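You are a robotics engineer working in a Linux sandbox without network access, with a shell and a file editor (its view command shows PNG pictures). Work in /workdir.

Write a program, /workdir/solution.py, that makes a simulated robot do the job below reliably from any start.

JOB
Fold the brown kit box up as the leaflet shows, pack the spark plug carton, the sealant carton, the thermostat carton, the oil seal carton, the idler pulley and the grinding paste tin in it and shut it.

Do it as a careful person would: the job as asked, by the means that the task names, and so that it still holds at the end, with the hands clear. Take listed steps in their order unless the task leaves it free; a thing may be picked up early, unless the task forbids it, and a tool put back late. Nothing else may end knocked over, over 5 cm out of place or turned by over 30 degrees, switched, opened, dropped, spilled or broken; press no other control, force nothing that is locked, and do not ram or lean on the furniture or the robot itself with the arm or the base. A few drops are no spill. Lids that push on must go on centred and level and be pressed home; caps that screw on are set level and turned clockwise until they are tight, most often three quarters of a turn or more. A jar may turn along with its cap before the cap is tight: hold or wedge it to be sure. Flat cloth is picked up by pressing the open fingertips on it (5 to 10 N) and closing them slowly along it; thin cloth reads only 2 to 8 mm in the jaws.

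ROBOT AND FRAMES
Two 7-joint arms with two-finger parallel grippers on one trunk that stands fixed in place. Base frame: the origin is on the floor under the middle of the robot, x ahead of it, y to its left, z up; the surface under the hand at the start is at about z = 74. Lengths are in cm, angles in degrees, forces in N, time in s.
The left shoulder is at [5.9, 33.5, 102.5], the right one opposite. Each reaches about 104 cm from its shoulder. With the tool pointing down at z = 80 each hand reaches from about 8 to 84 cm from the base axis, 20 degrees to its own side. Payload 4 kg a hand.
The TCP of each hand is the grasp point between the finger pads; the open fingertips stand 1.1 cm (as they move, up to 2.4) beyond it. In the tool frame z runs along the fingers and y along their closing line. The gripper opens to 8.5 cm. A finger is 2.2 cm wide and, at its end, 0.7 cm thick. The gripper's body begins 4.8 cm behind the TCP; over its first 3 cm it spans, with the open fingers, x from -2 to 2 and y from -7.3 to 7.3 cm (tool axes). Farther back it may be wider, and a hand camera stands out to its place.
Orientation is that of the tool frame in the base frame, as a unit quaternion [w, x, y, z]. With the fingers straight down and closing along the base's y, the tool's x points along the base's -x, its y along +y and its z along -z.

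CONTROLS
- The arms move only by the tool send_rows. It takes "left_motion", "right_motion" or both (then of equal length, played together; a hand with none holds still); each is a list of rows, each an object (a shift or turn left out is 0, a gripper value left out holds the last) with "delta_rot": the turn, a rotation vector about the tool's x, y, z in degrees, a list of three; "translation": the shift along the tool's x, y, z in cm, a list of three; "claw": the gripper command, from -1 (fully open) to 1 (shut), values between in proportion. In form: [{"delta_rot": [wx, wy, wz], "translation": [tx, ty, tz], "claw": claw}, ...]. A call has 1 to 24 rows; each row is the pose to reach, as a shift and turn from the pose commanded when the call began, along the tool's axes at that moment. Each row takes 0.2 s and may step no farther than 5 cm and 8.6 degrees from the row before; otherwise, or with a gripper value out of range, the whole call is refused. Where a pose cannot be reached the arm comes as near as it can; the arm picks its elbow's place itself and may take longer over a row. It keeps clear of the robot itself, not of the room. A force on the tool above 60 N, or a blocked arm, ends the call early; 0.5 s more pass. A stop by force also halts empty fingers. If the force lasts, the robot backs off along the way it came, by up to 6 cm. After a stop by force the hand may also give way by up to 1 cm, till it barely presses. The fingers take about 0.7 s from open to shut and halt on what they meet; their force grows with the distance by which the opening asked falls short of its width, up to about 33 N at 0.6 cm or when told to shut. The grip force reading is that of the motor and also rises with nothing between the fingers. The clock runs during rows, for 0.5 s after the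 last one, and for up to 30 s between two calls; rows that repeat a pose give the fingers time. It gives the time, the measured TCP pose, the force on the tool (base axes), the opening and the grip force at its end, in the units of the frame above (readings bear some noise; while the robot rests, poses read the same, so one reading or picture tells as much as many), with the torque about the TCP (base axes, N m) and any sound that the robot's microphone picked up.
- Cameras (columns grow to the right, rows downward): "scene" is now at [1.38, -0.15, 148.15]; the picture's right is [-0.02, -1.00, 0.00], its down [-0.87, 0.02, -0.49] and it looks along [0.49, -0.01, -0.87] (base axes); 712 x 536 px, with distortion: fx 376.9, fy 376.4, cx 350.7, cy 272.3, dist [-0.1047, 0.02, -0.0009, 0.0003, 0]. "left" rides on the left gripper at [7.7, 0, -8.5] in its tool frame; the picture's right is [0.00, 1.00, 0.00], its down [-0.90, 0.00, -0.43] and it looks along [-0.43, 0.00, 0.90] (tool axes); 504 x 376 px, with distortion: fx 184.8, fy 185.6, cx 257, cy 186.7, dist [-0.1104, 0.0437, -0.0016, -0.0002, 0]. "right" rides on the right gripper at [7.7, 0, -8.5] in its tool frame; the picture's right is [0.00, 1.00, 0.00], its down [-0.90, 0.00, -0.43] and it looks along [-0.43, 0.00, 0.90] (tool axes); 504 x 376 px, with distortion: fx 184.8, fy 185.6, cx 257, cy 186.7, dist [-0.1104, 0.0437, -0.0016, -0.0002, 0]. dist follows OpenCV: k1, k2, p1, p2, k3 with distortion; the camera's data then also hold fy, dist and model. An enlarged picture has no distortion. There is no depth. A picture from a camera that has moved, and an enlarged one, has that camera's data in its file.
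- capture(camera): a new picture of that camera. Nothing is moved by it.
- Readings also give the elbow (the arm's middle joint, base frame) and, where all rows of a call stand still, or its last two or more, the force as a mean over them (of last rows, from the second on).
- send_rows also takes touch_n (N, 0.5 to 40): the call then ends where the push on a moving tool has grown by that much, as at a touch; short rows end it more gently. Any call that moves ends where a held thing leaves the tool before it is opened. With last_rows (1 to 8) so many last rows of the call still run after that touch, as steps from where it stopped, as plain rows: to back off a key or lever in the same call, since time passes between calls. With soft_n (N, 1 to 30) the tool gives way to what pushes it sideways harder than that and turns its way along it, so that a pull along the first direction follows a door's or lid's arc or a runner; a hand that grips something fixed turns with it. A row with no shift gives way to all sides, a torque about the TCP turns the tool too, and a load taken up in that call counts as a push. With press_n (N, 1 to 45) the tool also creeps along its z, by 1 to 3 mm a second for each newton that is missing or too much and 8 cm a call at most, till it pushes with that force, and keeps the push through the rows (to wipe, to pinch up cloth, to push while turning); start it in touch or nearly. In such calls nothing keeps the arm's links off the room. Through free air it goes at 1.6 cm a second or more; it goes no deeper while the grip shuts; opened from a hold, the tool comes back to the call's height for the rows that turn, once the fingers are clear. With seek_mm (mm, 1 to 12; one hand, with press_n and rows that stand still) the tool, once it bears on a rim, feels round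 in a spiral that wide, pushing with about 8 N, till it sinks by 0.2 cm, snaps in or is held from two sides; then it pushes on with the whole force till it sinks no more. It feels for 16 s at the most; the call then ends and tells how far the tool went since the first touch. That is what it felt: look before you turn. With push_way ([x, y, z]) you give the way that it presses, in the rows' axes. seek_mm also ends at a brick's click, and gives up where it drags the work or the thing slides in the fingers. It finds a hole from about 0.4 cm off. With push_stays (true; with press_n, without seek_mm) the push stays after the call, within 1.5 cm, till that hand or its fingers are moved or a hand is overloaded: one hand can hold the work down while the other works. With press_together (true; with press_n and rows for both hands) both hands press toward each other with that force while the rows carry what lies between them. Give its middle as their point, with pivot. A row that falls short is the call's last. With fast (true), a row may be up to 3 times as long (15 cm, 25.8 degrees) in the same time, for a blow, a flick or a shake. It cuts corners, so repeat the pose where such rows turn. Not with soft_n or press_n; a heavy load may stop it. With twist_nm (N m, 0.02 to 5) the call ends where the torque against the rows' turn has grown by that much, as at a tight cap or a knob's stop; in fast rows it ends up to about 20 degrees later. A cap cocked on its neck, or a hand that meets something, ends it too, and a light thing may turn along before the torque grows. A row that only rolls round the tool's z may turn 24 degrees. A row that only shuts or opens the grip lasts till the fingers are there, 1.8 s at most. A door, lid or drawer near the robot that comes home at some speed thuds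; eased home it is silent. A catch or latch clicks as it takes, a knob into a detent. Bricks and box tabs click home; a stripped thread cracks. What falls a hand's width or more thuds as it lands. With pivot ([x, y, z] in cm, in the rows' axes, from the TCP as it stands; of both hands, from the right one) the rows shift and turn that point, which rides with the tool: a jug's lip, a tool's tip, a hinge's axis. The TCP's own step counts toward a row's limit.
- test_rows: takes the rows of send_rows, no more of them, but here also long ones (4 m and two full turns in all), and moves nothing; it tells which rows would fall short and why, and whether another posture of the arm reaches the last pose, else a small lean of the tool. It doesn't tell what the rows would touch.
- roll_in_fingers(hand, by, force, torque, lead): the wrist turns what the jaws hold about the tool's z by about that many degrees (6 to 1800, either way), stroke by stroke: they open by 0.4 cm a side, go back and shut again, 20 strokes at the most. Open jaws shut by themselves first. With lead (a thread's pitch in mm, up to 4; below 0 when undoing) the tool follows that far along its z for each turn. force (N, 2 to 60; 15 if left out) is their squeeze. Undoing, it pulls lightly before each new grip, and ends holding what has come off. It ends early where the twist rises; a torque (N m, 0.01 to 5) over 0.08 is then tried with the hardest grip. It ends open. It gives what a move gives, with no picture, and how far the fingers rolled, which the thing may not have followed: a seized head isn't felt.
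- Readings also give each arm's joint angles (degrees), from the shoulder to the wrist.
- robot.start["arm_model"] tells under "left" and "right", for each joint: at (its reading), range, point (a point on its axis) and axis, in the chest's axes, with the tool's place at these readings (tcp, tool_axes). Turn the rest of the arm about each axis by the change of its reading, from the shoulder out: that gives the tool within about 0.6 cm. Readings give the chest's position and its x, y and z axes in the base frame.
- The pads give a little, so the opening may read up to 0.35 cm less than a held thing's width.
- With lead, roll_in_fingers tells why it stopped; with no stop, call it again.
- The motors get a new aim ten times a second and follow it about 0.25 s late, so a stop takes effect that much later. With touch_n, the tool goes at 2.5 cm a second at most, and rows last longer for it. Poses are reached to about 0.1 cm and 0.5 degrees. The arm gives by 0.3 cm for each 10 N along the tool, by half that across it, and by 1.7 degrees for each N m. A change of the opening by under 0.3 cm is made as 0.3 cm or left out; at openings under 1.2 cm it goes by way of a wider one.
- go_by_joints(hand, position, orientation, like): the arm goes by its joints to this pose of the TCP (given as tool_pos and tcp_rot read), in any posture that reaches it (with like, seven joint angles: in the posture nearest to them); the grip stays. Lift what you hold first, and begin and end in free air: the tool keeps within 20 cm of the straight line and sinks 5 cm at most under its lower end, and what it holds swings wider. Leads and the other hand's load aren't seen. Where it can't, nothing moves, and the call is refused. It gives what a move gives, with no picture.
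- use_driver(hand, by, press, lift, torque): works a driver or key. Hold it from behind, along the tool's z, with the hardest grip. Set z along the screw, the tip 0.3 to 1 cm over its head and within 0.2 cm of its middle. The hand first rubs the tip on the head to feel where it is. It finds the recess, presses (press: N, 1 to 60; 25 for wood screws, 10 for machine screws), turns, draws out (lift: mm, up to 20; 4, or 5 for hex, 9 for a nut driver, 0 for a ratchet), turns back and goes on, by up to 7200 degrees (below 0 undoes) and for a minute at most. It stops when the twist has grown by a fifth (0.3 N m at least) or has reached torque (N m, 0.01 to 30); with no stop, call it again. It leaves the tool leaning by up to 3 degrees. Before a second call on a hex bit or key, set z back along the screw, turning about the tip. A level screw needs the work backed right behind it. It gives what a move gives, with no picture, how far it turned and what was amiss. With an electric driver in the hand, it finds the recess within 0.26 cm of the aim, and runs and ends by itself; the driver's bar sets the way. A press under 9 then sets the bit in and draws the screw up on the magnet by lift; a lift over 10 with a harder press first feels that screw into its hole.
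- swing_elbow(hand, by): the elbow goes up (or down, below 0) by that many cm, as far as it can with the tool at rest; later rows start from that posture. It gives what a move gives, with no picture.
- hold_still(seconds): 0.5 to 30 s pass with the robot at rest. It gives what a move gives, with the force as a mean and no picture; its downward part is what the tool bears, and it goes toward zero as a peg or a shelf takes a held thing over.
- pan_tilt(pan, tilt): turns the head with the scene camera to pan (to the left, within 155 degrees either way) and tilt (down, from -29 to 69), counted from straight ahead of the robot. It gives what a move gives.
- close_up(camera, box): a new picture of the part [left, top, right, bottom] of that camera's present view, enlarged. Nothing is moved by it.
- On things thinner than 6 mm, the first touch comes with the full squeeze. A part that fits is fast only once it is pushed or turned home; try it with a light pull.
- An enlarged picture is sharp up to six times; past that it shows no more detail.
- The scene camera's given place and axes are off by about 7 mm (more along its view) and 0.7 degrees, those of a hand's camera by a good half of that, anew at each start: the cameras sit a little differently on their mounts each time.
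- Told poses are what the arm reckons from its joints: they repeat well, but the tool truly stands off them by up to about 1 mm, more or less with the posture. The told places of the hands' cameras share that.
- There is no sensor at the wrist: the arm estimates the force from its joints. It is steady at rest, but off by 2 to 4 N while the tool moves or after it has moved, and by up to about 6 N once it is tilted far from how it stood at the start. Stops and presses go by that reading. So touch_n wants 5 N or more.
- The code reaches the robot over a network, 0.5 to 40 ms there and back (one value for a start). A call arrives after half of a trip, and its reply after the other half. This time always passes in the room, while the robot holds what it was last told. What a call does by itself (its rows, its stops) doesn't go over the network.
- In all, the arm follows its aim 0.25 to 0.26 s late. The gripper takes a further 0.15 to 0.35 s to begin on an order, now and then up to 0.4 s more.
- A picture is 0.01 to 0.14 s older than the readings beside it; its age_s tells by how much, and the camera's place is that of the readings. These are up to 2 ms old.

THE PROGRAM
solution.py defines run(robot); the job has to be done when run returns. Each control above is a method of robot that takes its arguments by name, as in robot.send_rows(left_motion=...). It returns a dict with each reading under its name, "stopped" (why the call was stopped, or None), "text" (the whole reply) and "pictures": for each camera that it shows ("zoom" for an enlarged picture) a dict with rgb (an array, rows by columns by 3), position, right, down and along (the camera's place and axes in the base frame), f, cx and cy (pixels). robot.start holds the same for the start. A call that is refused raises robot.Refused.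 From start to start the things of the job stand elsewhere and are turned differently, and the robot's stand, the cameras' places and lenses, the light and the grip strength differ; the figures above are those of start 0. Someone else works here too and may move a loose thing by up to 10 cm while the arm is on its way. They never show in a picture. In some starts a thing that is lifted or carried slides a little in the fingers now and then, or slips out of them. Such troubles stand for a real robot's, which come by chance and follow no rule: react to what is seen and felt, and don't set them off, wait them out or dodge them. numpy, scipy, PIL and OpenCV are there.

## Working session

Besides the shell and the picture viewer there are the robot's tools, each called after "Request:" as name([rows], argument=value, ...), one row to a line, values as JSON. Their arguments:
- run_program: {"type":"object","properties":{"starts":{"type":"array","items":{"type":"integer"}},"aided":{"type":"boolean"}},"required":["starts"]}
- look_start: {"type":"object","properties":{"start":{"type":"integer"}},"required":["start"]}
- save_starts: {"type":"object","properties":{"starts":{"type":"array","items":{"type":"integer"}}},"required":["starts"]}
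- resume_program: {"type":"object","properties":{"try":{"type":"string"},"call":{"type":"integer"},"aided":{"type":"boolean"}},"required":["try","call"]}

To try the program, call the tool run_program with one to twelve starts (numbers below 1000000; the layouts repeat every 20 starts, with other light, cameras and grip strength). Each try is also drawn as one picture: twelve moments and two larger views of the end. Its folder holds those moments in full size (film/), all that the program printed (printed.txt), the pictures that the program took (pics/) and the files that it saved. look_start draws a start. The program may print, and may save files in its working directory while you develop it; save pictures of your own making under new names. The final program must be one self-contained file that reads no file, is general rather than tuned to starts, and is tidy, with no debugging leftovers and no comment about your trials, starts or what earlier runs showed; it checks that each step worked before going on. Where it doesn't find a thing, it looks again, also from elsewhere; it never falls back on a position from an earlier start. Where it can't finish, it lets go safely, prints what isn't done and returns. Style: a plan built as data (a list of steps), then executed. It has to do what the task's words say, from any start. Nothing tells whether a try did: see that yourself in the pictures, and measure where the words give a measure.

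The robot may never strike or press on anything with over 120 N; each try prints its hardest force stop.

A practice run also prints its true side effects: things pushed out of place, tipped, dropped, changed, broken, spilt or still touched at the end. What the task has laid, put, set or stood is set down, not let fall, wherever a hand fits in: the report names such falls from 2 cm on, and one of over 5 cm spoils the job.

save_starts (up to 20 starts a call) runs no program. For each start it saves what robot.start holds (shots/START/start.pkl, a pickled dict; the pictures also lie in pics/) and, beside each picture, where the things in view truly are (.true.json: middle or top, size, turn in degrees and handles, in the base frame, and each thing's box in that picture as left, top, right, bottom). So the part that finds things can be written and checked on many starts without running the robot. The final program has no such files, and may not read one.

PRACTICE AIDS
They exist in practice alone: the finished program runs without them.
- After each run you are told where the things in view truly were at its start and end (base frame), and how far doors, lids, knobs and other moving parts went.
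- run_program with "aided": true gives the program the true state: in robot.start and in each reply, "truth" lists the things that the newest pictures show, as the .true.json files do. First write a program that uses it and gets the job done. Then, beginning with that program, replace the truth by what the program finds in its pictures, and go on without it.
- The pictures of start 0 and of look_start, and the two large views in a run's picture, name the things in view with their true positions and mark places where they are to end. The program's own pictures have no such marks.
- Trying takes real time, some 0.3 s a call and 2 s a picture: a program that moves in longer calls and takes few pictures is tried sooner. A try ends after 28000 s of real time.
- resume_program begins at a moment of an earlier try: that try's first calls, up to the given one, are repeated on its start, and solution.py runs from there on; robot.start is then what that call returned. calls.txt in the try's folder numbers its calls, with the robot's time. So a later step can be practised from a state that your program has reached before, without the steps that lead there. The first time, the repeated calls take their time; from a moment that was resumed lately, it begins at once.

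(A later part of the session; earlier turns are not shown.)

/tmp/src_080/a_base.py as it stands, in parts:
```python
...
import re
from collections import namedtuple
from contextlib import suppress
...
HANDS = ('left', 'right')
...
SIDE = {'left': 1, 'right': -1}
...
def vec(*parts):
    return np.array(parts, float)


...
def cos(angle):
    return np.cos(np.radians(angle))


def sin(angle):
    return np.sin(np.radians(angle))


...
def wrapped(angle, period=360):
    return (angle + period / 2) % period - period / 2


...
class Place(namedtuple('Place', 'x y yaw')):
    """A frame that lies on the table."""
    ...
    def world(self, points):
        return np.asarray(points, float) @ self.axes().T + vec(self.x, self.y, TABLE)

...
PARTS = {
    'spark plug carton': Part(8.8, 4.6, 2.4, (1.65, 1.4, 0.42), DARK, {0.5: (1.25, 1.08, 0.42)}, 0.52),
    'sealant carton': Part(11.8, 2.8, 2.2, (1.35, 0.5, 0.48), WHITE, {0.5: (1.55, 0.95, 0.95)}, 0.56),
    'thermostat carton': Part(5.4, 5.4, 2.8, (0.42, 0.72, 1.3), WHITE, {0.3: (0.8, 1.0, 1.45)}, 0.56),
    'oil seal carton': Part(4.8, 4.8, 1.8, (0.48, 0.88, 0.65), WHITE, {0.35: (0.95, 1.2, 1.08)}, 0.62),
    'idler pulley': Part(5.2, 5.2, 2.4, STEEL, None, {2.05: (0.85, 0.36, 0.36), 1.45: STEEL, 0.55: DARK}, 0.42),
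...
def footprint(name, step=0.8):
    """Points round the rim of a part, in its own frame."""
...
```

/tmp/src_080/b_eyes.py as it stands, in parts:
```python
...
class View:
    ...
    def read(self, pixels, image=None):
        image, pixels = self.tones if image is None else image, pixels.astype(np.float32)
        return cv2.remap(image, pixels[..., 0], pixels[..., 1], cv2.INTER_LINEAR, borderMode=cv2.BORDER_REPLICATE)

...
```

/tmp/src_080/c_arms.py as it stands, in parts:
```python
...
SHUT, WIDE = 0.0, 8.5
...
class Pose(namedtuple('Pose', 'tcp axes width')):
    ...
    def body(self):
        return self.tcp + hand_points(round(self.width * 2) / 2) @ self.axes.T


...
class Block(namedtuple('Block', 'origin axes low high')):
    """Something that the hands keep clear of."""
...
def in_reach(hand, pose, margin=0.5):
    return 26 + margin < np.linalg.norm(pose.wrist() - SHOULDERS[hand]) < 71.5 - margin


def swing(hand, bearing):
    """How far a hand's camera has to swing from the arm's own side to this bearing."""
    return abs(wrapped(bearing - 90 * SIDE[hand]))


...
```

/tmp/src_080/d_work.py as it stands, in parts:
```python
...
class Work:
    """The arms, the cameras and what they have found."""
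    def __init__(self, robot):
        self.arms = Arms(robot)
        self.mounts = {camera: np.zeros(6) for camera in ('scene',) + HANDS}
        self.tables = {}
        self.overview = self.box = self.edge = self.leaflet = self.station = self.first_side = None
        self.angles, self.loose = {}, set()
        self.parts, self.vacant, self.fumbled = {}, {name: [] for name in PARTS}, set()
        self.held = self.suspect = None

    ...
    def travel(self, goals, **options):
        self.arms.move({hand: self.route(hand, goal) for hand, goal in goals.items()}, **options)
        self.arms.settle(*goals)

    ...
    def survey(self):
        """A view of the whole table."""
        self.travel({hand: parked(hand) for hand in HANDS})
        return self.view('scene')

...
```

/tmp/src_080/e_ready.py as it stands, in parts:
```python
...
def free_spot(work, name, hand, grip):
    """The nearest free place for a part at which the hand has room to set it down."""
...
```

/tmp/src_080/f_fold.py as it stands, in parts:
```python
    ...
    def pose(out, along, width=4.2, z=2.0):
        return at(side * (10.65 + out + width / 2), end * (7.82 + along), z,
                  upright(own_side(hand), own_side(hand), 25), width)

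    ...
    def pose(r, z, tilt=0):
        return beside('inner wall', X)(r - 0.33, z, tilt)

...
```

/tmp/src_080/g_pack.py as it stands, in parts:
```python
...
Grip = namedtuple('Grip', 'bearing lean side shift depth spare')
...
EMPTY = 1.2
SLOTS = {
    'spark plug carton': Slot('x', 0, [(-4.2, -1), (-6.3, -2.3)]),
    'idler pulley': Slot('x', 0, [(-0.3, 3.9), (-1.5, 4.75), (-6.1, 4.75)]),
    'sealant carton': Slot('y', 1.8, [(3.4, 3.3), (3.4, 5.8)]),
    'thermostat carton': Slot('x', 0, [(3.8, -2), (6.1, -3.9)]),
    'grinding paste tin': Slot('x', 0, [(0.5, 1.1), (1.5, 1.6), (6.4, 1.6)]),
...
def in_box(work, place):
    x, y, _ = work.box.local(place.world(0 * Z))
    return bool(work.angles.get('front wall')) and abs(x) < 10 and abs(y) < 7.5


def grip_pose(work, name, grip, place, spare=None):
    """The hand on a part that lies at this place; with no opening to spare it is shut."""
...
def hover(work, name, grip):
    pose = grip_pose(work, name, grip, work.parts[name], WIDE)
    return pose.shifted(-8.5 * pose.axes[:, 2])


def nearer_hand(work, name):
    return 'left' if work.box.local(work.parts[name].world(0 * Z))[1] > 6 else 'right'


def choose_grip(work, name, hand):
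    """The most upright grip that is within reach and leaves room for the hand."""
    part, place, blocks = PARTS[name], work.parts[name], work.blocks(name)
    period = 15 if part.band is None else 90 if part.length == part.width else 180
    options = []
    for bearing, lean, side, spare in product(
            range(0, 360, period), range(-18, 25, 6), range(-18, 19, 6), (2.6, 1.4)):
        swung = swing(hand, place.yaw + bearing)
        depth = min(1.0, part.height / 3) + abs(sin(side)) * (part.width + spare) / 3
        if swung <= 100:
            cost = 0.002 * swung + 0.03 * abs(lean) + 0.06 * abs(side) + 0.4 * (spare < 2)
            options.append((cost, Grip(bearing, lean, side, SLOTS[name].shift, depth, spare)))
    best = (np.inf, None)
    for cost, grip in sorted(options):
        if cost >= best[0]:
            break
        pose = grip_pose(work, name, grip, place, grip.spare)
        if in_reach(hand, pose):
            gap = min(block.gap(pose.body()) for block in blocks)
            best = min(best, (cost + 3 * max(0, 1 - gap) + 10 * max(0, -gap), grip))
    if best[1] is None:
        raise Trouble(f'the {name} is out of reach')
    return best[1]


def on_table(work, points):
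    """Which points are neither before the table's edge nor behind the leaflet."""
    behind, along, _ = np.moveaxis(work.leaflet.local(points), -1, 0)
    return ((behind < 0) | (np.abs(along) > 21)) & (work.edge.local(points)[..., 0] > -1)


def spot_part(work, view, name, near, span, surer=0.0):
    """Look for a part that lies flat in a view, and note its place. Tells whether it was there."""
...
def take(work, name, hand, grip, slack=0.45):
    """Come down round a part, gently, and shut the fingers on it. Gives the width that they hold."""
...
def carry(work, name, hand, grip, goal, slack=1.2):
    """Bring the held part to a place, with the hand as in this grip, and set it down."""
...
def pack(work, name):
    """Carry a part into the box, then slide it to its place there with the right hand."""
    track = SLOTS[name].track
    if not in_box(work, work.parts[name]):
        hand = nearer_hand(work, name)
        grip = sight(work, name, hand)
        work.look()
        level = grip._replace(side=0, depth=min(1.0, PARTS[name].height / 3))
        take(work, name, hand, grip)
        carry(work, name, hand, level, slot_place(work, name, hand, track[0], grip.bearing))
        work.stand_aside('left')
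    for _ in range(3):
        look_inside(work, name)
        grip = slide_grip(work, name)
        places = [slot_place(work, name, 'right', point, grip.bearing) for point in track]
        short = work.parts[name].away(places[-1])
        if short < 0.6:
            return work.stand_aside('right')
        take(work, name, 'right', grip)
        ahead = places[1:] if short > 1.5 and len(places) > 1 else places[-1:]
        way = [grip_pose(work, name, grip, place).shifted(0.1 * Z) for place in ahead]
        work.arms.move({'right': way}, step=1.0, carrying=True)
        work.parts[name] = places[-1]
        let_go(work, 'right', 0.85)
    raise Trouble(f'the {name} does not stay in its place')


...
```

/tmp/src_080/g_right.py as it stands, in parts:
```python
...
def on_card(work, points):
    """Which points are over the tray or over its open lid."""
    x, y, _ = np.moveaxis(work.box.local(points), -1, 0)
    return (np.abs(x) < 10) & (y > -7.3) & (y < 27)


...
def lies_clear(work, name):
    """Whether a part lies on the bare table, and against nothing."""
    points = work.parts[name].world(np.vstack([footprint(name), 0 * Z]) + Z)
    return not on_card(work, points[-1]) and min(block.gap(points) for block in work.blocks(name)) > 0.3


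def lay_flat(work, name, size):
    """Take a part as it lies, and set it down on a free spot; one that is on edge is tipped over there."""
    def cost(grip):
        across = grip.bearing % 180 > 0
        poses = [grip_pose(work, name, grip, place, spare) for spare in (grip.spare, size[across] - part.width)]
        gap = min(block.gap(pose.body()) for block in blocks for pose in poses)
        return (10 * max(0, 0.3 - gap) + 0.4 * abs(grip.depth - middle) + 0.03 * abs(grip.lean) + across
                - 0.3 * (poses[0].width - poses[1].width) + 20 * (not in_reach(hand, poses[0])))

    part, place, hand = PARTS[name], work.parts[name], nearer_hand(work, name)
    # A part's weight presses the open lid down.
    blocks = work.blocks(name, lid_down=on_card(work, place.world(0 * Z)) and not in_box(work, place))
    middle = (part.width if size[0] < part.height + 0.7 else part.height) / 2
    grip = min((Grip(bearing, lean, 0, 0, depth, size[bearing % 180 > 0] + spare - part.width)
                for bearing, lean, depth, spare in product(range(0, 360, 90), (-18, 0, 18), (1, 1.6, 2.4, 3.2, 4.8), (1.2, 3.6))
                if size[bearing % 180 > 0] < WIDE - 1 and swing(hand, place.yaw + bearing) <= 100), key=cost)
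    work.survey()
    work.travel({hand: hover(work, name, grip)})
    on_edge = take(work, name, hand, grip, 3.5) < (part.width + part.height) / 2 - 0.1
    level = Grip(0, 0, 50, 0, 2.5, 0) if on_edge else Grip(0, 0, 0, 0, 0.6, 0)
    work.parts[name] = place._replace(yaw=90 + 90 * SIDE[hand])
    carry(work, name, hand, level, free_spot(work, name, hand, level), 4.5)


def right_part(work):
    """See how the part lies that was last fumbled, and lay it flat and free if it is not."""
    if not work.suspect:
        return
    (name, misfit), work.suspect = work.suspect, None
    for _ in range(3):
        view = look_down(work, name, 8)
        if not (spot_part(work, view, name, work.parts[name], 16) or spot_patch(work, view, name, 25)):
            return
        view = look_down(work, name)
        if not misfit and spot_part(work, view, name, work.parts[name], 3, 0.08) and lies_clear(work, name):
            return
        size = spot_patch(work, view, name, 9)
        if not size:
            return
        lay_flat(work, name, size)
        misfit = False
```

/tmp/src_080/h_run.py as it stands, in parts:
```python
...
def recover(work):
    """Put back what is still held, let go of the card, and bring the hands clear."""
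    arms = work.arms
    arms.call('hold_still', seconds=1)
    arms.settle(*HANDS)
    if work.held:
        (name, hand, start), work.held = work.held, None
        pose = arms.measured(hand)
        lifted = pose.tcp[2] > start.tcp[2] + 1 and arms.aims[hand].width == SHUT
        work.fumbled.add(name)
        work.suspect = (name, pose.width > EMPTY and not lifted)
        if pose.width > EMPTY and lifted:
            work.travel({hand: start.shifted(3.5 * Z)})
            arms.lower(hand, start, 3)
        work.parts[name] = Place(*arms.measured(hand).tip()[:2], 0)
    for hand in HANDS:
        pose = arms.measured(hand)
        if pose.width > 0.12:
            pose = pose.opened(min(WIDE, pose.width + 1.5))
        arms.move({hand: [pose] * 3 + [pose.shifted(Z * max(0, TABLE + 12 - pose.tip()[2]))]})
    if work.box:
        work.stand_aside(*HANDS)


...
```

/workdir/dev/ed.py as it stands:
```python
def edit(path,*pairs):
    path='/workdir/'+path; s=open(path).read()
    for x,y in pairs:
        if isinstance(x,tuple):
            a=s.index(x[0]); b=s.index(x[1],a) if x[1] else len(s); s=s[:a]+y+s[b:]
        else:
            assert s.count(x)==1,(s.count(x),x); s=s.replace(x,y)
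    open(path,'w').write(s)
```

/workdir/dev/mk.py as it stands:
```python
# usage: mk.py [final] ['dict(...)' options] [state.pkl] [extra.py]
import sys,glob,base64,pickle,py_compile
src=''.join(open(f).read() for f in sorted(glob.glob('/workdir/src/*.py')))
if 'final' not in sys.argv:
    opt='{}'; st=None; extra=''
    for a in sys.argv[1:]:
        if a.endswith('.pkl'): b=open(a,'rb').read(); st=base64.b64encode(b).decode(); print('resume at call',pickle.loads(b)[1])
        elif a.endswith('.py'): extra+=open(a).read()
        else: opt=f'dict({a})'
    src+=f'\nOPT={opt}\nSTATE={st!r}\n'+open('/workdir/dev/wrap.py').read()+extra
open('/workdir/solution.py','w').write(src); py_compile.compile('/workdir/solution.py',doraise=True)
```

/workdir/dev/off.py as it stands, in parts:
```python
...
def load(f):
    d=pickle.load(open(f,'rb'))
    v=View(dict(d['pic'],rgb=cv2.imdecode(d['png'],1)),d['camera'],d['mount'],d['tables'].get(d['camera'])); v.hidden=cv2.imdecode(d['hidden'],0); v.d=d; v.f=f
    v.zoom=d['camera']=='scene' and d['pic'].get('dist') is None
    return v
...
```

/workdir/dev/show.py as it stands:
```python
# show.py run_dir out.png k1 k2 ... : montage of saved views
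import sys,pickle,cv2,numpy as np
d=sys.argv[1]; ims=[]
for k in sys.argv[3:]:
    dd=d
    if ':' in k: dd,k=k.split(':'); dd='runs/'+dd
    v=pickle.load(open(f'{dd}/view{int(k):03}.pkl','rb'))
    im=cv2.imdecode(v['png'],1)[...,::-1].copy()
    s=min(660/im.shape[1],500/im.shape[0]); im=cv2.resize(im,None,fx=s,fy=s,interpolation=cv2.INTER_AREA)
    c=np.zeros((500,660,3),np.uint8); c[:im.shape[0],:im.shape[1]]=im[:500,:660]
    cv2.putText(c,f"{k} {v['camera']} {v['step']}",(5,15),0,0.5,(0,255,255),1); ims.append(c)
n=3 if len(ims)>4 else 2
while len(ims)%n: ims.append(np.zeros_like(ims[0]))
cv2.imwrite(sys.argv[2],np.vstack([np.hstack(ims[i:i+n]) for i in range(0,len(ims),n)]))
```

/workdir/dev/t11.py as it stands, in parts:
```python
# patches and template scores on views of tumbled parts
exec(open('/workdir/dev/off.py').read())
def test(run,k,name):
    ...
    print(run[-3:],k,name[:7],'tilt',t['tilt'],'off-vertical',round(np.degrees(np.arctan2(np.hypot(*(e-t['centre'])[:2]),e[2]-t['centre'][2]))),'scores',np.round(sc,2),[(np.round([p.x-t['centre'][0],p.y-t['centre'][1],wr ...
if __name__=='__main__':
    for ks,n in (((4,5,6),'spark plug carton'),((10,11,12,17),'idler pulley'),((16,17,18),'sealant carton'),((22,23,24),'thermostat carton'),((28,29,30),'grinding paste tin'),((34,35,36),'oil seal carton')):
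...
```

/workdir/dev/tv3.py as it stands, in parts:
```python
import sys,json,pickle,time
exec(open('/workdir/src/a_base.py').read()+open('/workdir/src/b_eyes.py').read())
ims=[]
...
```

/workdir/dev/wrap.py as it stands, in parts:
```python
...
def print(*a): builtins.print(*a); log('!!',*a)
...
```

```bash
cd /workdir; sed -n '/^#19/,$p' runs/080_start176/log.txt | cut -c1-170 | head -24; sed -n '/^#20/,/^#21/p' runs/080_start166/log.txt | cut -c1-250; grep "^18[0-9] \|^19[0-9] " runs/080_start166/joints.txt; python3 dev/show.py runs/080_start176 /tmp/a.png 47 48 50 51
```

```text
#19 pack the spark plug carton call 155 t=369
    part 47 spark p False score 0.43 at [49.8 26.3] err [-4.9 -8.  -1. ] z1.2 tilt 0
    part 47 spark p True score 0.84 at [54.5 34.4] err [-0.2  0.1  0. ] z1.2 tilt 0
    part 48 spark p True score 0.76 at [54.6 34.3] err [-0.1 -0.   0. ] z1.2 tilt 0
    look 49 agree 0.97 moved [ 0.   -0.    0.05] err [ 0.01 -0.06  0.46]
      held 162 [0.1 0.2 1. ] yaw 0 tilt 0 w7.25 [ 3. -1.  1.]
      held 163 [ 0.1 -1.6  1.5] yaw 0 tilt 0 w0.47 [ 7. -1. 14.]
!! pack the spark plug carton: the spark plug carton is not in the fingers
    part 50 spark p True score 0.77 at [52.9 35.2] err [-0.2  0.1  0. ] z1.2 tilt 0
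    part 51 spark p True score 0.78 at [52.9 35.3] err [-0.2  0.2  0. ] z1.2 tilt 0
    patch 51 spark p [3.6 8.5] at [-2.  48.4] err [-0.7  0.4] z1.2 tilt 0
    grip [0.  0.  0.  0.  3.2 2.6]
      held 176 [-0.1  0.9  2.7] yaw 1 tilt 0 w7.25 [-1. -1.  1.]
      held 177 [-0.1  0.9  1.8] yaw 1 tilt 0 w0.00 [-1. -1.  1.]
!! pack the spark plug carton: the spark plug carton is not in the fingers
    part 53 spark p True score 0.78 at [53.  35.1] err [-0.1  0.   0. ] z1.2 tilt 0
    part 54 spark p True score 0.78 at [52.9 35.3] err [-0.2  0.2  0. ] z1.2 tilt 0
    patch 54 spark p [3.5 8.6] at [-2.  48.4] err [-0.7  0.4] z1.2 tilt 0
    grip [0.  0.  0.  0.  3.2 2.5]
      held 190 [-0.   0.9  2.6] yaw -1 tilt 0 w7.13 [0. 0. 1.]
      held 191 [0.  0.8 1.8] yaw -1 tilt 0 w0.00 [0. 0. 1.]
!! pack the spark plug carton: the spark plug carton is not in the fingers
    part 56 spark p True score 0.78 at [53.  35.1] err [-0.1  0.   0. ] z1.2 tilt 0
    part 57 spark p True score 0.78 at [52.9 35.3] err [-0.2  0.2  0. ] z1.2 tilt 0
#20 pack the idler pulley call 178 t=411
    part 53 idler p True score 0.83 at [ 82.6 -51.2] err [0.1 0.  0. ] z1.2 tilt 0
    look 54 agree 1.00 moved [-0.02 -0.   -0.04] err [-0.16  0.03 -0.02]
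    183 418s bw=33 flap=65 nwing=90 nbe=88 fwing=91 ffe=90 fbe=89 |r tip[ 25.  -36.    2.6] F[ 1. -1.  2.] w7.84 stopped in row 4 (right hand): the force on the tool changed by as much as was asked; the 
      held 183 [-1.4  5.4  1. ] yaw 38 tilt 0 w7.84 [ 1. -1.  2.]
!! pack the idler pulley: stopped in row 4 (right hand): the force on the tool changed by as much as was asked; the commanded pose now lies on the row's line, as far along as the tool got
    part 55 idler p True score 0.83 at [ 77.9 -53.7] err [0.1 0.1 0. ] z1.2 tilt 0
    patch 56 idler p [4.2 4.7] at [ 20.2 -39.1] err [-0.2 -0.1] z1.2 tilt 0
    grip [180.   18.    0.    0.    1.    2.6]
      held 196 [ 0.2 -0.2  0.6] yaw 38 tilt 0 w7.92 [ 1. -1. -1.]
      held 197 [ 0.1 -0.  -0.1] yaw 38 tilt 0 w5.16 [ 2. -1.  1.]
      held 198 [ 0.1 -0.  -0.1] yaw 37 tilt 17 w5.16 [ 0. -1. -2.]
    TEXT ['right hand out of reach, approached as far as the arm can: row 16 (row 16: joint 7 at its end (1 is at the shoulder); short by 0.7 cm and 2.0 degrees)'] [-85.7, 56.0, -110.9, 122.6, -129.5, -87.0, 48.0] [-27.0, 81.6, -98.6, 29.2, -86.2, -1
!! pack the idler pulley: a pose was out of reach
    part 58 idler p True score 0.85 at [ 77.6 -53.9] err [0.  0.1 0. ] z1.2 tilt 0
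    part 59 idler p True score 0.86 at [ 77.7 -53.9] err [0.1 0.1 0. ] z1.2 tilt 0
    part 60 idler p True score 0.82 at [ 77.6 -53.9] err [0.  0.1 0. ] z1.2 tilt 0
    look 61 agree 1.00 moved [0.01 0.   0.01] err [-0.16  0.03  0.03]
      held 213 [0.1 0.2 0.3] yaw -37 tilt 0 w7.80 [-1.  0.  0.]
      held 214 [ 0.1 -0.  -0.4] yaw -37 tilt 0 w5.16 [-0.  0.  0.]
      held 215 [ 0.1  0.  -0.3] yaw -37 tilt 0 w5.16 [-0. -1. -3.]
      held 216 [ 0.1 -0.  -0.4] yaw -37 tilt 0 w5.16 [ 0. -1. -1.]
      held 217 [ 0.1  0.  -0.4] yaw -37 tilt 0 w5.16 [ 0.  0. -1.]
      held 218 [ 0.1 -0.   5. ] yaw -37 tilt 0 w6.72 [ 0. -0. -1.]
    look 62 agree 1.00 moved [ 0.01 -0.01  0.02] err [-0.15  0.02  0.07]
    part 63 idler p True score 0.82 at [-0.3  4. ] err [0.  0.1 0. ] z1.5 tilt 0
      held 224 [0.1 0.  0.7] yaw -37 tilt 0 w6.60 [ 1. -0.  0.]
      held 225 [0.1 0.  0.3] yaw -37 tilt 0 w5.16 [ 1. -0. -0.]
      held 226 [0.  0.  0.4] yaw -37 tilt 0 w5.16 [-1. -1. -1.]
      held 227 [0.1 0.1 5.7] yaw -37 tilt 0 w6.00 [ 1. -0. -1.]
    look 64 agree 1.00 moved [-0.07  0.05  0.36] err [-0.12  0.07  0.43]
    part 65 idler p True score 0.76 at [-6.1  4.7] err [0.  0.1 0. ] z1.5 tilt 0
    joint margin (-1, 'r7') force 2.87
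#21 pack the sealant carton call 231 t=504
182 the idler pulley  | [-22  81 -73  36 -94 -78 122] tip[ 82 -50  79] att[-13 -13  45]
183 the idler pulley  | [-21  83 -72  33 -94 -77 123] tip[ 82 -51  77] att[-13 -12  45]
185 the idler pulley [ -19   59  -79   84 -122  -84   29] tip[55 18 89] att[0 0 2] | 
186 the idler pulley  | [-19  76 -74  27 -97 -84 129] tip[ 82 -51  86] att[-13 -13  45]
187 the idler pulley [ -19   60  -79   84 -122  -84   29] tip[55 18 89] att[0 0 2] | [ -42   61  -82   84 -119  -86   53] tip[ 57 -39  89] att[0 0 2]
188 the idler pulley [ -86   56 -111  123 -129  -86   47] tip[30 46 92] att[0 0 0] | [ -26   71  -76   27 -111  -82   90] tip[ 82 -51  93] att[  0 -19   0]
190 the idler pulley [ -86   56 -111  123 -129  -87   47] tip[30 46 92] att[0 0 0] | [ -23   69  -73   29 -114  -90   85] tip[ 78 -46  93] att[  0 -10   0]
192 the idler pulley [ -86   56 -111  122 -130  -87   48] tip[30 46 92] att[0 0 0] | [ -90   47 -105  123 -133  -78   56] tip[ 30 -46  92] att[0 0 0]
194 the idler pulley  | [-33  73 -73  56 -97 -79 114] tip[ 76 -52  84] att[-13 -13  45]
195 the idler pulley  | [-32  77 -71  53 -96 -76 114] tip[ 77 -53  79] att[-13 -13  45]
196 the idler pulley  | [-32  80 -71  52 -93 -74 115] tip[ 77 -54  76] att[-13 -13  45]
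197 the idler pulley  | [-32  80 -71  52 -93 -74 115] tip[ 78 -54  75] att[-13 -13  45]
198 the idler pulley  | [ -27   82  -99   29  -86 -100  176] tip[ 74 -52  83] att[ 0 -1 88]
```

View /tmp/a.png

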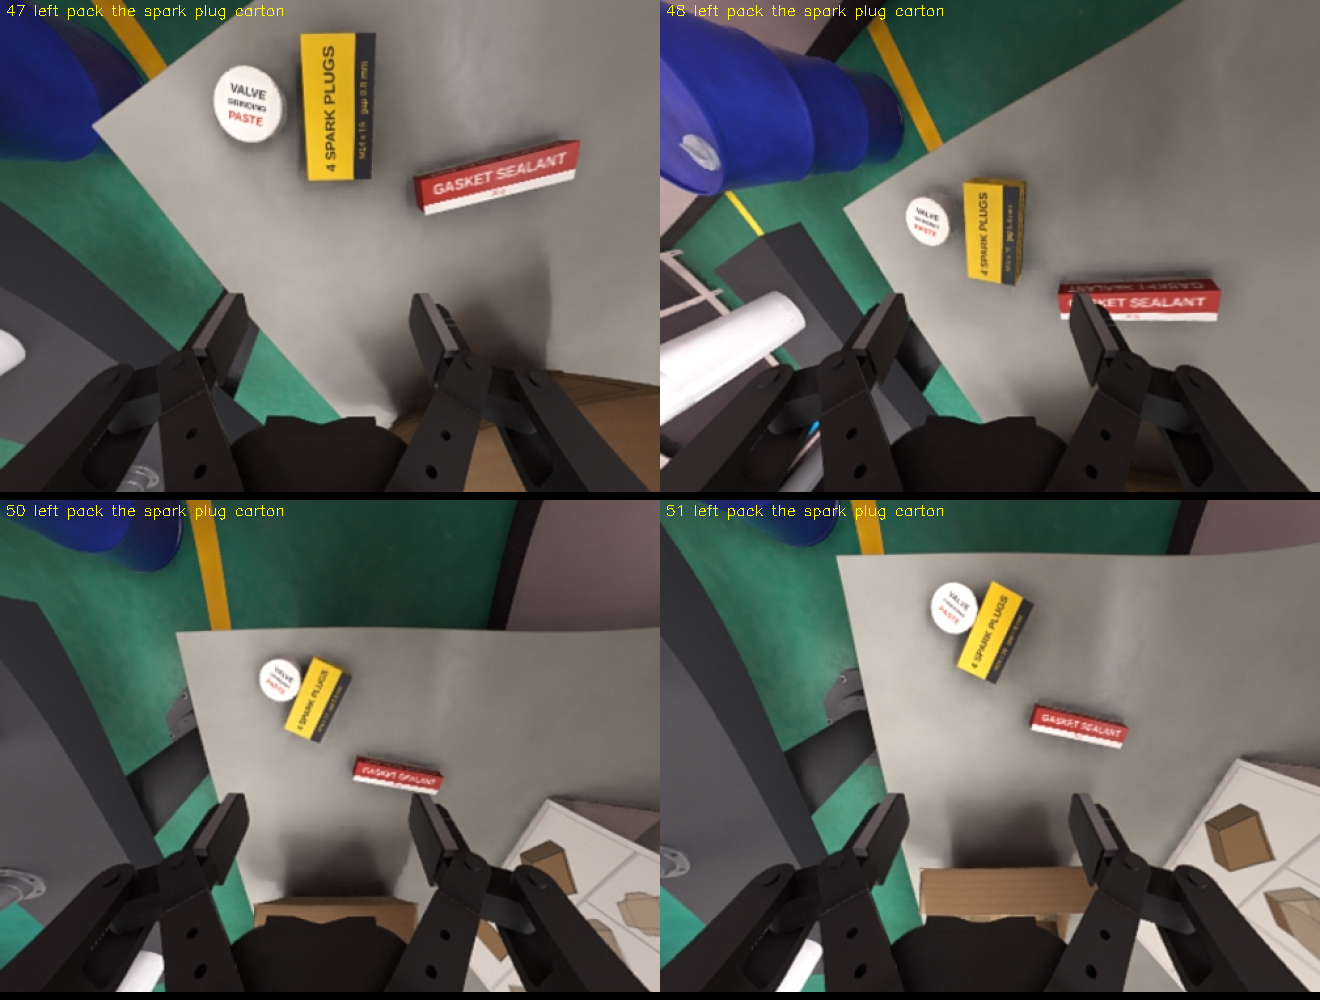

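```bash
cd /workdir; python3 - <<'EOF'
import re,glob,numpy as np
D={0:[],1:[]}
for f in glob.glob('runs/0[678]*/joints.txt'):
    for l in open(f):
        for i,p in enumerate(l.split('|')[:2]):
            m=re.search(r'\[([-\d ]+)\] tip\[([-\d ]+)\] att\[([-\d ]+)\]',p)
            if m:
                q,t,a=[np.array(x.split(),float) for x in m.groups()]
                if q[5]<0: D[i].append(np.r_[q,t,a])
for i in D:
    A=np.array(D[i]); print('left' if i==0 else 'right',len(A))
    for xl,xh in((20,45),(45,60),(60,72),(72,95)):
        for al,ah in((-130,-70),(-70,-20),(-20,20),(20,70),(70,130)):
            S=A[(A[:,7]>=xl)&(A[:,7]<xh)&(A[:,12]>=al)&(A[:,12]<ah)&(np.hypot(A[:,10],A[:,11])<24)]
            if len(S): d=S[:,6]-S[:,12]; print('  x',xl,xh,'att',al,ah,len(S),'j7-att',d.min(),np.median(d),d.max(),'| j7',S[:,6].min(),S[:,6].max(),'j5',S[:,4].min(),S[:,4].max(),'j6',S[:,5].min())
EOF
grep -h "held" runs/080_start176/log.txt | head -0; cat dev/off.py
```

```text
left 6420
  x 20 45 att -70 -20 36 j7-att 54.0 137.0 148.0 | j7 30.0 84.0 j5 -138.0 -99.0 j6 -85.0
  x 20 45 att -20 20 1068 j7-att -39.0 16.0 63.0 | j7 -25.0 63.0 j5 -143.0 -100.0 j6 -107.0
  x 20 45 att 20 70 106 j7-att -124.0 -68.0 -28.0 | j7 -64.0 5.0 j5 -166.0 -108.0 j6 -80.0
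  x 20 45 att 70 130 180 j7-att -184.0 -156.0 -127.0 | j7 -94.0 -45.0 j5 -154.0 -104.0 j6 -70.0
  x 45 60 att -130 -70 8 j7-att 203.0 204.0 208.0 | j7 119.0 124.0 j5 -107.0 -93.0 j6 -100.0
  x 45 60 att -70 -20 90 j7-att 72.0 93.0 166.0 | j7 48.0 100.0 j5 -124.0 -96.0 j6 -102.0
  x 45 60 att -20 20 1447 j7-att -17.0 26.0 68.0 | j7 -1.0 53.0 j5 -142.0 -102.0 j6 -100.0
  x 45 60 att 20 70 119 j7-att -81.0 -53.0 -11.0 | j7 -22.0 16.0 j5 -161.0 -114.0 j6 -88.0
  x 45 60 att 70 130 578 j7-att -177.0 -152.0 -94.0 | j7 -84.0 -24.0 j5 -152.0 -108.0 j6 -91.0
  x 60 72 att -130 -70 45 j7-att 181.0 228.0 239.0 | j7 109.0 151.0 j5 -110.0 -96.0 j6 -96.0
  x 60 72 att -70 -20 76 j7-att 90.0 144.5 182.0 | j7 66.0 122.0 j5 -114.0 -94.0 j6 -106.0
  x 60 72 att -20 20 409 j7-att 6.0 42.0 94.0 | j7 20.0 76.0 j5 -132.0 -98.0 j6 -105.0
  x 60 72 att 20 70 20 j7-att -82.0 -36.0 1.0 | j7 -22.0 22.0 j5 -130.0 -117.0 j6 -100.0
  x 60 72 att 70 130 97 j7-att -125.0 -105.0 -94.0 | j7 -41.0 -19.0 j5 -140.0 -108.0 j6 -88.0
  x 72 95 att -130 -70 12 j7-att 221.0 223.0 227.0 | j7 139.0 143.0 j5 -105.0 -100.0 j6 -96.0
  x 72 95 att -70 -20 8 j7-att 177.0 179.0 180.0 | j7 115.0 117.0 j5 -102.0 -99.0 j6 -87.0
  x 72 95 att -20 20 67 j7-att 37.0 61.0 91.0 | j7 39.0 77.0 j5 -121.0 -101.0 j6 -93.0
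  x 72 95 att 20 70 36 j7-att -26.0 12.0 17.0 | j7 17.0 44.0 j5 -122.0 -113.0 j6 -89.0
right 8480
  x 20 45 att -130 -70 84 j7-att 7.0 17.0 27.0 | j7 -83.0 -60.0 j5 -145.0 -120.0 j6 -64.0
  x 20 45 att -70 -20 108 j7-att -15.0 27.0 55.0 | j7 -36.0 34.0 j5 -135.0 -105.0 j6 -88.0
  x 20 45 att -20 20 1377 j7-att -28.0 20.0 70.0 | j7 -28.0 70.0 j5 -142.0 -97.0 j6 -104.0
  x 20 45 att 20 70 32 j7-att -18.0 10.5 31.0 | j7 16.0 51.0 j5 -122.0 -102.0 j6 -95.0
  x 20 45 att 70 130 70 j7-att 0.0 8.0 21.0 | j7 87.0 114.0 j5 -120.0 -100.0 j6 -97.0
  x 45 60 att -130 -70 407 j7-att 7.0 27.0 53.0 | j7 -80.0 -34.0 j5 -145.0 -106.0 j6 -83.0
  x 45 60 att -70 -20 119 j7-att 9.0 55.0 75.0 | j7 -35.0 39.0 j5 -135.0 -97.0 j6 -97.0
  x 45 60 att -20 20 2902 j7-att 0.0 24.0 79.0 | j7 -9.0 98.0 j5 -139.0 -100.0 j6 -100.0
  x 45 60 att 20 70 151 j7-att -2.0 39.0 78.0 | j7 33.0 103.0 j5 -120.0 -97.0 j6 -95.0
  x 45 60 att 70 130 569 j7-att 2.0 22.0 37.0 | j7 91.0 127.0 j5 -117.0 -94.0 j6 -101.0
  x 60 72 att -130 -70 18 j7-att 44.0 65.5 71.0 | j7 -46.0 -19.0 j5 -146.0 -121.0 j6 -91.0
  x 60 72 att -70 -20 12 j7-att 49.0 51.5 57.0 | j7 14.0 32.0 j5 -128.0 -116.0 j6 -80.0
  x 60 72 att -20 20 654 j7-att 19.0 38.0 81.0 | j7 14.0 84.0 j5 -134.0 -95.0 j6 -100.0
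  x 60 72 att 20 70 58 j7-att 43.0 62.0 69.0 | j7 74.0 95.0 j5 -123.0 -98.0 j6 -102.0
  x 60 72 att 70 130 78 j7-att 26.0 32.0 63.0 | j7 116.0 153.0 j5 -118.0 -99.0 j6 -94.0
  x 72 95 att -130 -70 20 j7-att 62.0 88.0 90.0 | j7 -20.0 3.0 j5 -133.0 -119.0 j6 -84.0
  x 72 95 att -70 -20 31 j7-att 58.0 69.0 79.0 | j7 7.0 31.0 j5 -127.0 -112.0 j6 -91.0
  x 72 95 att -20 20 75 j7-att 41.0 52.0 91.0 | j7 27.0 91.0 j5 -124.0 -95.0 j6 -96.0
  x 72 95 att 20 70 32 j7-att 64.0 76.5 84.0 | j7 109.0 142.0 j5 -104.0 -73.0 j6 -92.0
  x 72 95 att 70 130 5 j7-att 82.0 83.0 88.0 | j7 157.0 176.0 j5 -99.0 -86.0 j6 -100.0
# offline helpers: exec the source, load saved views
import glob,pickle,sys,time
exec(''.join(open(f).read() for f in sorted(glob.glob('/workdir/src/*.py'))))
np.set_printoptions(precision=2,suppress=True,linewidth=200)
def load(f):
    d=pickle.load(open(f,'rb'))
    v=View(dict(d['pic'],rgb=cv2.imdecode(d['png'],1)),d['camera'],d['mount'],d['tables'].get(d['camera'])); v.hidden=cv2.imdecode(d['hidden'],0); v.d=d; v.f=f
    v.zoom=d['camera']=='scene' and d['pic'].get('dist') is None
    return v
def files(*pats): return [f for p in pats for f in sorted(glob.glob(f'/workdir/runs/{p}/view*.pkl'))]
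def bgr(v): return np.ascontiguousarray(np.asarray(v.picture['rgb'])[...,::-1])
```

```bash
cd /workdir; cat > /tmp/e.py <<'EOF'
import sys; sys.path.insert(0,'/workdir/dev')
from ed import edit
edit('src/a_base.py',("from collections import namedtuple","from collections import Counter, namedtuple"))
edit('src/c_arms.py',
('''    """How far a hand's camera has to swing from the arm's own side to this bearing."""
    return abs(wrapped(bearing - 90 * SIDE[hand]))
''','''    """How far this bearing of a hand's camera is from the middle of the wrist's range."""
    return abs(wrapped(bearing - 110 * SIDE[hand]))
'''))
edit('src/d_work.py',("{name: [] for name in PARTS}, set()","{name: [] for name in PARTS}, Counter()"))
edit('src/g_pack.py',
(("def choose_grip","    best = (np.inf, None)"),'''def shifts(part):
    """A long carton can also be held near an end, clear of what lies beside it."""
    return (0, 1.8, -1.8, 3.5, -3.5) if part.length > part.width else (0,)


def choose_grip(work, name, hand):
    """The most upright grip that is within reach, holds the part well and leaves room for the hand."""
    part, place, blocks = PARTS[name], work.parts[name], work.blocks(name)
    period = 15 if part.band is None else 90 if part.length == part.width else 180
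    options = []
    for bearing, lean, side, shift, spare in product(
            range(0, 360, period), range(-18, 31, 6), range(-18, 19, 6), shifts(part), (2.6, 1.4, 0.8)):
        swung, slope = swing(hand, place.yaw + bearing), abs(sin(side))
        depth = max(min(1.0, part.height / 3), slope * (part.width / 2 + 1) + 0.15)
        hold = part.height - depth - slope * part.width / 2
        if swung <= 100 and hold > 0.3:
            cost = (0.002 * swung + 0.03 * abs(lean) + 0.06 * abs(side) + 3 * max(0, 0.9 - hold)
                    + 0.2 * abs(shift - SLOTS[name].shift) + 0.35 * (2.6 - spare) ** 2)
            options.append((cost, Grip(bearing, lean, side, shift, depth, spare)))
'''))
edit('src/g_right.py',
(("def lay_flat","def right_part"),'''def lay_flat(work, name, size):
    """Take a part as it lies, and set it down on a free spot; one that is on edge is tipped over there."""
    def cost(grip):
        across = grip.bearing % 180 > 0
        poses = [grip_pose(work, name, grip, place, spare) for spare in (grip.spare, size[across] - part.width)]
        gap = min(block.gap(pose.body()) for block in blocks for pose in poses)
        return (10 * max(0, 0.3 - gap) + 0.6 * abs(grip.depth - middle) + 0.03 * abs(grip.lean) + 0.2 * abs(grip.shift)
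                + across - 0.3 * (poses[0].width - poses[1].width) + 20 * (not in_reach(hand, poses[0])))

    part, place, hand = PARTS[name], work.parts[name], nearer_hand(work, name)
    # A part's weight presses the open lid down.
    blocks = work.blocks(name, lid_down=on_card(work, place.world(0 * Z)) and not in_box(work, place))
    middle = (part.width if size[0] < part.height + 0.7 else part.height) / 2
    options = product(range(0, 360, 90), (-18, 0, 18), shifts(part), (1, 1.6, 2.4, 3.2, 4.8), (1.2, 3.6))
    grip = min((Grip(bearing, lean, 0, shift, depth, size[bearing % 180 > 0] + spare - part.width)
                for bearing, lean, shift, depth, spare in options
                if size[bearing % 180 > 0] < WIDE - 1 and swing(hand, place.yaw + bearing) <= 100), key=cost)
    work.survey()
    work.travel({hand: hover(work, name, grip)})
    if take(work, name, hand, grip, 3.5) < (part.width + part.height) / 2 - 0.1:
        work.parts[name], level = place._replace(yaw=180), Grip(0, 0, 50 * SIDE[hand], grip.shift, 2.5, 0)
    else:
        level = grip._replace(depth=0.6)
    carry(work, name, hand, level, free_spot(work, name, hand, level), 4.5)


'''),
('''        if not misfit and spot_part(work, view, name, work.parts[name], 3, 0.08) and lies_clear(work, name):
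            return
''','''        flat = not misfit and spot_part(work, view, name, work.parts[name], 3, 0.08)
        # A part that looks flat may yet lean on what it touches: it is taken now for one, now for the other.
        if flat and (lies_clear(work, name) or work.fumbled[name] % 2 == 0):
            return
'''))
edit('src/h_run.py',
("""        lifted = pose.tcp[2] > start.tcp[2] + 1 and arms.aims[hand].width == SHUT
        work.fumbled.add(name)
        work.suspect = (name, pose.width > EMPTY and not lifted)
        if pose.width > EMPTY and lifted:
""","""        gripped, lifted = pose.width > EMPTY and arms.aims[hand].width == SHUT, pose.tcp[2] > start.tcp[2] + 1
        work.fumbled[name] += 1
        work.suspect = (name, gripped and not lifted)
        if gripped and lifted:
"""))
EOF
python3 /tmp/e.py; grep -n "settle" src/*.py | head -20; sed -n 160,166p runs/080_start176/calls.txt; sed -n '/^#19/,$p' runs/080_start168/log.txt | cut -c1-170 | head -14
```

```text
src/c_arms.py:135:    def settle(self, *hands):
src/c_arms.py:211:            self.settle(*HANDS)
src/d_work.py:53:        self.arms.settle(*goals)
src/e_ready.py:26:            arms.settle(hand)
src/f_fold.py:152:    work.arms.settle('left')
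src/h_run.py:39:    arms.settle(*HANDS)
160 376.1 s close_up
161 377.6 s send_rows
162 379.5 s send_rows
163 381.6 s send_rows
164 383.1 s hold_still
165 386.0 s send_rows
166 387.4 s send_rows
#19 pack the spark plug carton call 156 t=364
    part 47 spark p True score 0.83 at [50.3 31.8] err [ 0.  -0.2  0. ] z1.2 tilt 0
    look 48 agree 1.00 moved [-0.01  0.    0.04] err [-0.11 -0.08 -0.13]
      held 161 [ 0.2 -0.   0.2] yaw 0 tilt 0 w7.25 [ 0. -1.  2.]
      held 162 [ 0.2 -0.  -0.4] yaw 0 tilt 0 w4.60 [ 0. -1.  1.]
    163 374s FW=90 wt=84 iw=95 flap=66 nwing=91 nfe=90 ffe=90 |l tip[-6.2 39.7 13.4] F[-0. -1. -1.] w3.57 stopped in row 6 (left hand): the held thing left the tool; the 
      held 163 [ 0.1 -0.  12.2] yaw 0 tilt 0 w3.57 [-0. -1. -1.]
!! pack the spark plug carton: stopped in row 6 (left hand): the held thing left the tool; the commanded pose is now the measured one
    part 49 spark p True score 0.82 at [50.5 31.9] err [ 0.1 -0.1  0. ] z1.2 tilt 0
    part 50 spark p True score 0.84 at [50.4 32. ] err [ 0. -0.  0.] z1.2 tilt 0
    part 51 spark p True score 0.83 at [50.4 31.9] err [ 0.  -0.1  0. ] z1.2 tilt 0
    look 52 agree 1.00 moved [-0.  0. -0.] err [-0.11 -0.07 -0.13]
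      held 176 [0.1 0.  0.2] yaw 0 tilt 0 w7.20 [ 0. -1.  0.]
      held 177 [ 0.1  0.  -0.4] yaw 0 tilt 0 w4.60 [ 0. -0.  0.]
```

```bash
cd /workdir; python3 dev/mk.py "save=1,last=19" runs/080_start176/state19.pkl
```

```text
resume at call 155
```

Request:
resume_program(try="080_start176", call=155, aided=true)

```text
start 176: the program ran to its end; ended at 413 s after 25 calls; force stops 0; side effects: none; picture: runs/081_start176/film.png
truly, at the start (base frame, cm): brown kit box middle [64.0, -15.6, 74.1], turned 5.0 degrees; spark plug carton middle [50.0, 26.3, 75.2], turned 63.0 degrees; brown kit box inside top [64.0, -15.5, 74.3], turned 5.0 degrees; sealant carton middle [63.5, 25.0, 75.1], turned -12.0 degrees; thermostat carton middle [53.6, -53.8, 75.4], turned -66.0 degrees; oil seal carton middle [51.3, -42.4, 74.9], turned 133.0 degrees; idler pulley middle [66.3, -43.6, 75.2], turned -29.0 degrees; grinding paste tin middle [49.5, 37.5, 75.2], turned -41.0 degrees; brown kit box left front ear middle [51.7, -27.5, 74.1], turned to -0.0 degrees (shut 90.0, open 0.0); brown kit box inner wall middle [65.5, -32.3, 74.1], turned to -0.0 degrees (shut 90.0, open 0.0); brown kit box wall top middle [65.3, -29.4, 74.1], turned to -0.0 degrees (shut 90.0, open 0.0); brown kit box front wall middle [65.0, -26.4, 74.1], turned to -0.0 degrees (shut 90.0, open 0.0); brown kit box left side middle [50.7, -16.8, 74.1], turned to 0.0 degrees (shut 90.0, open 0.0); brown kit box left lid wing middle [49.9, 4.7, 74.1], turned to 0.0 degrees (shut 90.0, open 0.0); brown kit box right front ear middle [78.2, -25.1, 74.1], turned to -0.0 degrees (shut 90.0, open 0.0); brown kit box left back ear middle [49.8, -6.1, 74.1], turned to 0.0 degrees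 (shut 90.0, open 0.0)
truly, at the end (base frame, cm): brown kit box middle [55.6, -12.8, 74.1], turned 1.0 degrees; spark plug carton middle [49.3, -15.5, 75.5], turned 91.0 degrees; brown kit box inside top [55.6, -12.6, 74.3], turned 1.0 degrees; sealant carton middle [63.5, 25.0, 75.1], turned -12.0 degrees; thermostat carton middle [53.6, -53.8, 75.4], turned -66.0 degrees; oil seal carton middle [51.3, -42.4, 74.9], turned 133.0 degrees; idler pulley middle [66.3, -43.6, 75.2], turned -29.0 degrees; grinding paste tin middle [49.5, 37.5, 75.2], turned -41.0 degrees; brown kit box lid flap middle [55.1, 12.1, 87.8], turned to 67.1 degrees (shut 90.0, open 0.0); brown kit box lid middle [55.2, 6.2, 81.3], turned to -0.1 degrees (shut 90.0, open 0.0); brown kit box wall top middle [55.7, -20.6, 79.5], turned to 82.2 degrees (shut 90.0, open 0.0); brown kit box left lid wing middle [45.0, 5.1, 83.2], turned to 89.2 degrees (shut 90.0, open 0.0); brown kit box right lid wing middle [65.4, 5.5, 83.2], turned to 91.3 degrees (shut 90.0, open 0.0); brown kit box front wall middle [55.7, -20.9, 76.8], turned to 89.5 degrees (shut 90.0, open 0.0); brown kit box inner wall middle [55.7, -20.2, 76.9], turned to 96.9 degrees (shut 90.0, open 0.0); brown kit box left front ear middle [48.0, -20.7, 76.9], turned to 89.6 degrees (shut 90.0, open 0.0)
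truly, parts that move: brown kit box left front ear turns from 90 (shut) to 0 (open) degrees: -0 at the start, -76.5 to 159.8 on the way, 89.6 at the end; brown kit box inner wall turns from 90 (shut) to 0 (open) degrees: -0 at the start, -0 to 127.4 on the way, 96.9 at the end; brown kit box wall top turns from 90 (shut) to 0 (open) degrees: -0 at the start, -0 to 82.4 on the way, 82.2 at the end; brown kit box front wall turns from 90 (shut) to 0 (open) degrees: -0 at the start, -0.1 to 90.5 on the way, 89.5 at the end; brown kit box left side turns from 90 (shut) to 0 (open) degrees: 0 at the start, 0 to 160.5 on the way, 88.8 at the end; brown kit box left lid wing turns from 90 (shut) to 0 (open) degrees: 0 at the start, 0 to 157.8 on the way, 89.2 at the end; brown kit box right front ear turns from 90 (shut) to 0 (open) degrees: -0 at the start, -75.1 to 158.7 on the way, 89.6 at the end; brown kit box left back ear turns from 90 (shut) to 0 (open) degrees: 0 at the start, -76.5 to 159.2 on the way, 88.2 at the end
```

```bash
cd /workdir; d=$(ls -d runs/* | tail -1); cut -c1-170 $d/log.txt
```

```text
#19 pack the spark plug carton call 155 t=369
    part 1 spark p False score 0.37 at [49.8 26.3] err [-4.9 -8.  -1. ] z1.2 tilt 0
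    part 1 spark p True score 0.83 at [54.5 34.4] err [-0.2  0.1  0. ] z1.2 tilt 0
    part 2 spark p True score 0.77 at [54.5 34.3] err [-0.2  0.   0. ] z1.2 tilt 0
    look 3 agree 0.97 moved [ 0.01 -0.    0.05] err [ 0.02 -0.06  0.46]
      held 162 [3.6 0.1 0.2] yaw 0 tilt 0 w7.25 [ 1. -0.  1.]
      held 163 [ 3.6  0.  -0.4] yaw -1 tilt 0 w4.59 [ 1. -0.  1.]
      held 164 [ 3.6  0.  -0.1] yaw 0 tilt 4 w4.59 [ 1.  1. -3.]
      held 165 [ 3.6 -0.  -0.1] yaw -1 tilt 4 w4.59 [ 1.  0. -2.]
      held 166 [ 3.7 -0.  -0.2] yaw 0 tilt 1 w4.59 [ 2. -2.  5.]
      held 167 [3.5 0.  5. ] yaw 0 tilt 0 w6.17 [-0. -0. -0.]
    look 4 agree 0.97 moved [-0.    0.    0.02] err [ 0.02 -0.06  0.44]
    part 5 spark p True score 0.76 at [-4.  -0.8] err [0.1 0.2 1. ] z1.5 tilt 0
      held 173 [0.2 0.1 0.6] yaw -1 tilt 0 w6.04 [1. 0. 0.]
      held 174 [0.2 0.1 0.4] yaw -1 tilt 0 w4.65 [1. 0. 0.]
      held 175 [0.1 0.1 0.3] yaw -1 tilt 0 w4.65 [ 1. -0. -0.]
      held 176 [0.1 0.2 5.7] yaw -1 tilt 0 w5.55 [-1. -0. -3.]
    look 6 agree 0.96 moved [ 0.01 -0.   -0.03] err [ 0.02 -0.06  0.42]
    part 7 spark p True score 0.72 at [-6.3 -2.5] err [ 0.1 -0.   0. ] z1.5 tilt 0
END 412.6 FW=90 wt=82 iw=97 flap=67 nwing=89 fwing=91 ffe=90
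```

```bash
cd /workdir; cat > dev/t12.py <<'EOF'
# random moves of parts: which grips result
exec(open('/workdir/dev/off.py').read())
import multiprocessing as mp, os
class R:
    class Refused(Exception): pass
    start={f'{h}_{k}':v for h in HANDS for k,v in dict(tcp_rot=[0,0,1,0],width=8,tool_pos=[50,0,100]).items()}
def state(f):
    first,n,s=pickle.load(open(f,'rb')); work=Work(R)
    for k,v in s['d'].items(): setattr(work,k,Place(*v[1]) if isinstance(v,tuple) and v[:1]==('Place',) else v)
    work.parts={k:Place(*p) for k,p in s['parts'].items()}; work.arms.leaflet=Block(*s['leaflet']); return work
def one(f):
    rng=np.random.default_rng(1); out=[]
    for name in SLOTS:
        for _ in range(12):
            work=state(f); 
            for e in list(SLOTS)[:list(SLOTS).index(name)]: del work.parts[e]
            p=work.parts[name]; a=rng.uniform(0,360); r=rng.uniform(4,10)
            q=Place(p.x+r*cos(a),p.y+r*sin(a),p.yaw); pts=q.world(footprint(name))+Z*1.5
            bl=work.blocks(name)
            if min(b.gap(pts) for b in bl)<1.2 or not on_table(work,pts).all() or on_card(work,pts).any(): continue
            work.parts[name]=q; hand=nearer_hand(work,name); t=time.time()
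            try: g=choose_grip(work,name,hand)
            except Trouble as e: out.append((f,name,q,None,-9,0)); continue
            t=time.time()-t
            gaps=[b.gap(grip_pose(work,name,g,q,g.spare).body()) for b in bl]
            out.append((f,name,q,g,min(gaps),t,int(np.argmin(gaps)),len(work.parts)))
    return out
if __name__=='__main__':
    fs={int(f.split('start')[1][:3])%20:f for f in sorted(glob.glob('/workdir/runs/0[678]?_start1??/state19.pkl')) if os.path.exists(f.replace('19','20'))}
    with mp.Pool(8) as P: res=sum(P.map(one,list(fs.values())),[])
    print(len(fs),len(res),'max time',max(r[5] for r in res))
    for r in res:
        if r[4]<0.3: print(r[0][-24:-12],r[1][:7],vec(*r[2]).round(1),r[3] and np.round(r[3],1),round(r[4],2),r[6:])
    print('side',Counter(r[3].side for r in res if r[3]),'lean',Counter(r[3].lean for r in res if r[3]),'spare',Counter(r[3].spare for r in res if r[3]))
EOF
nproc; time python3 dev/t12.py
```

```text
2
19 1174 max time 1.2987890243530273
080_start175 oil sea [ 86.7 -50.  453. ] None -9 ()
side Counter({0: 1120, -12: 15, 6: 14, -6: 10, 12: 8, -18: 5, 18: 1}) lean Counter({0: 1024, -6: 55, -12: 34, -18: 21, 6: 18, 24: 9, 30: 7, 12: 4, 18: 1}) spare Counter({2.6: 1171, 1.4: 2})
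real	0m14.812s
user	0m28.242s
sys	0m0.202s
```

```bash
cd /workdir; cat > /tmp/e.py <<'EOF'
import sys; sys.path.insert(0,'/workdir/dev')
from ed import edit
edit('src/g_pack.py',
("range(-18, 31, 6), range(-18, 19, 6)","range(-30, 31, 6), range(-18, 19, 6)"),
("level = grip._replace(side=0, depth=min(1.0, PARTS[name].height / 3))","level = grip._replace(lean=np.clip(grip.lean, -18, 24), side=0, depth=min(1.0, PARTS[name].height / 3))"))
EOF
python3 /tmp/e.py; python3 dev/t12.py; python3 dev/mk.py "save=1"
```

```text
19 1174 max time 1.0402014255523682
side Counter({0: 1127, 6: 13, -6: 12, -12: 12, 12: 6, -18: 4}) lean Counter({0: 1024, -6: 55, -12: 31, 6: 18, -24: 12, -18: 12, -30: 12, 12: 4, 24: 3, 30: 2, 18: 1}) spare Counter({2.6: 1172, 1.4: 2})
```

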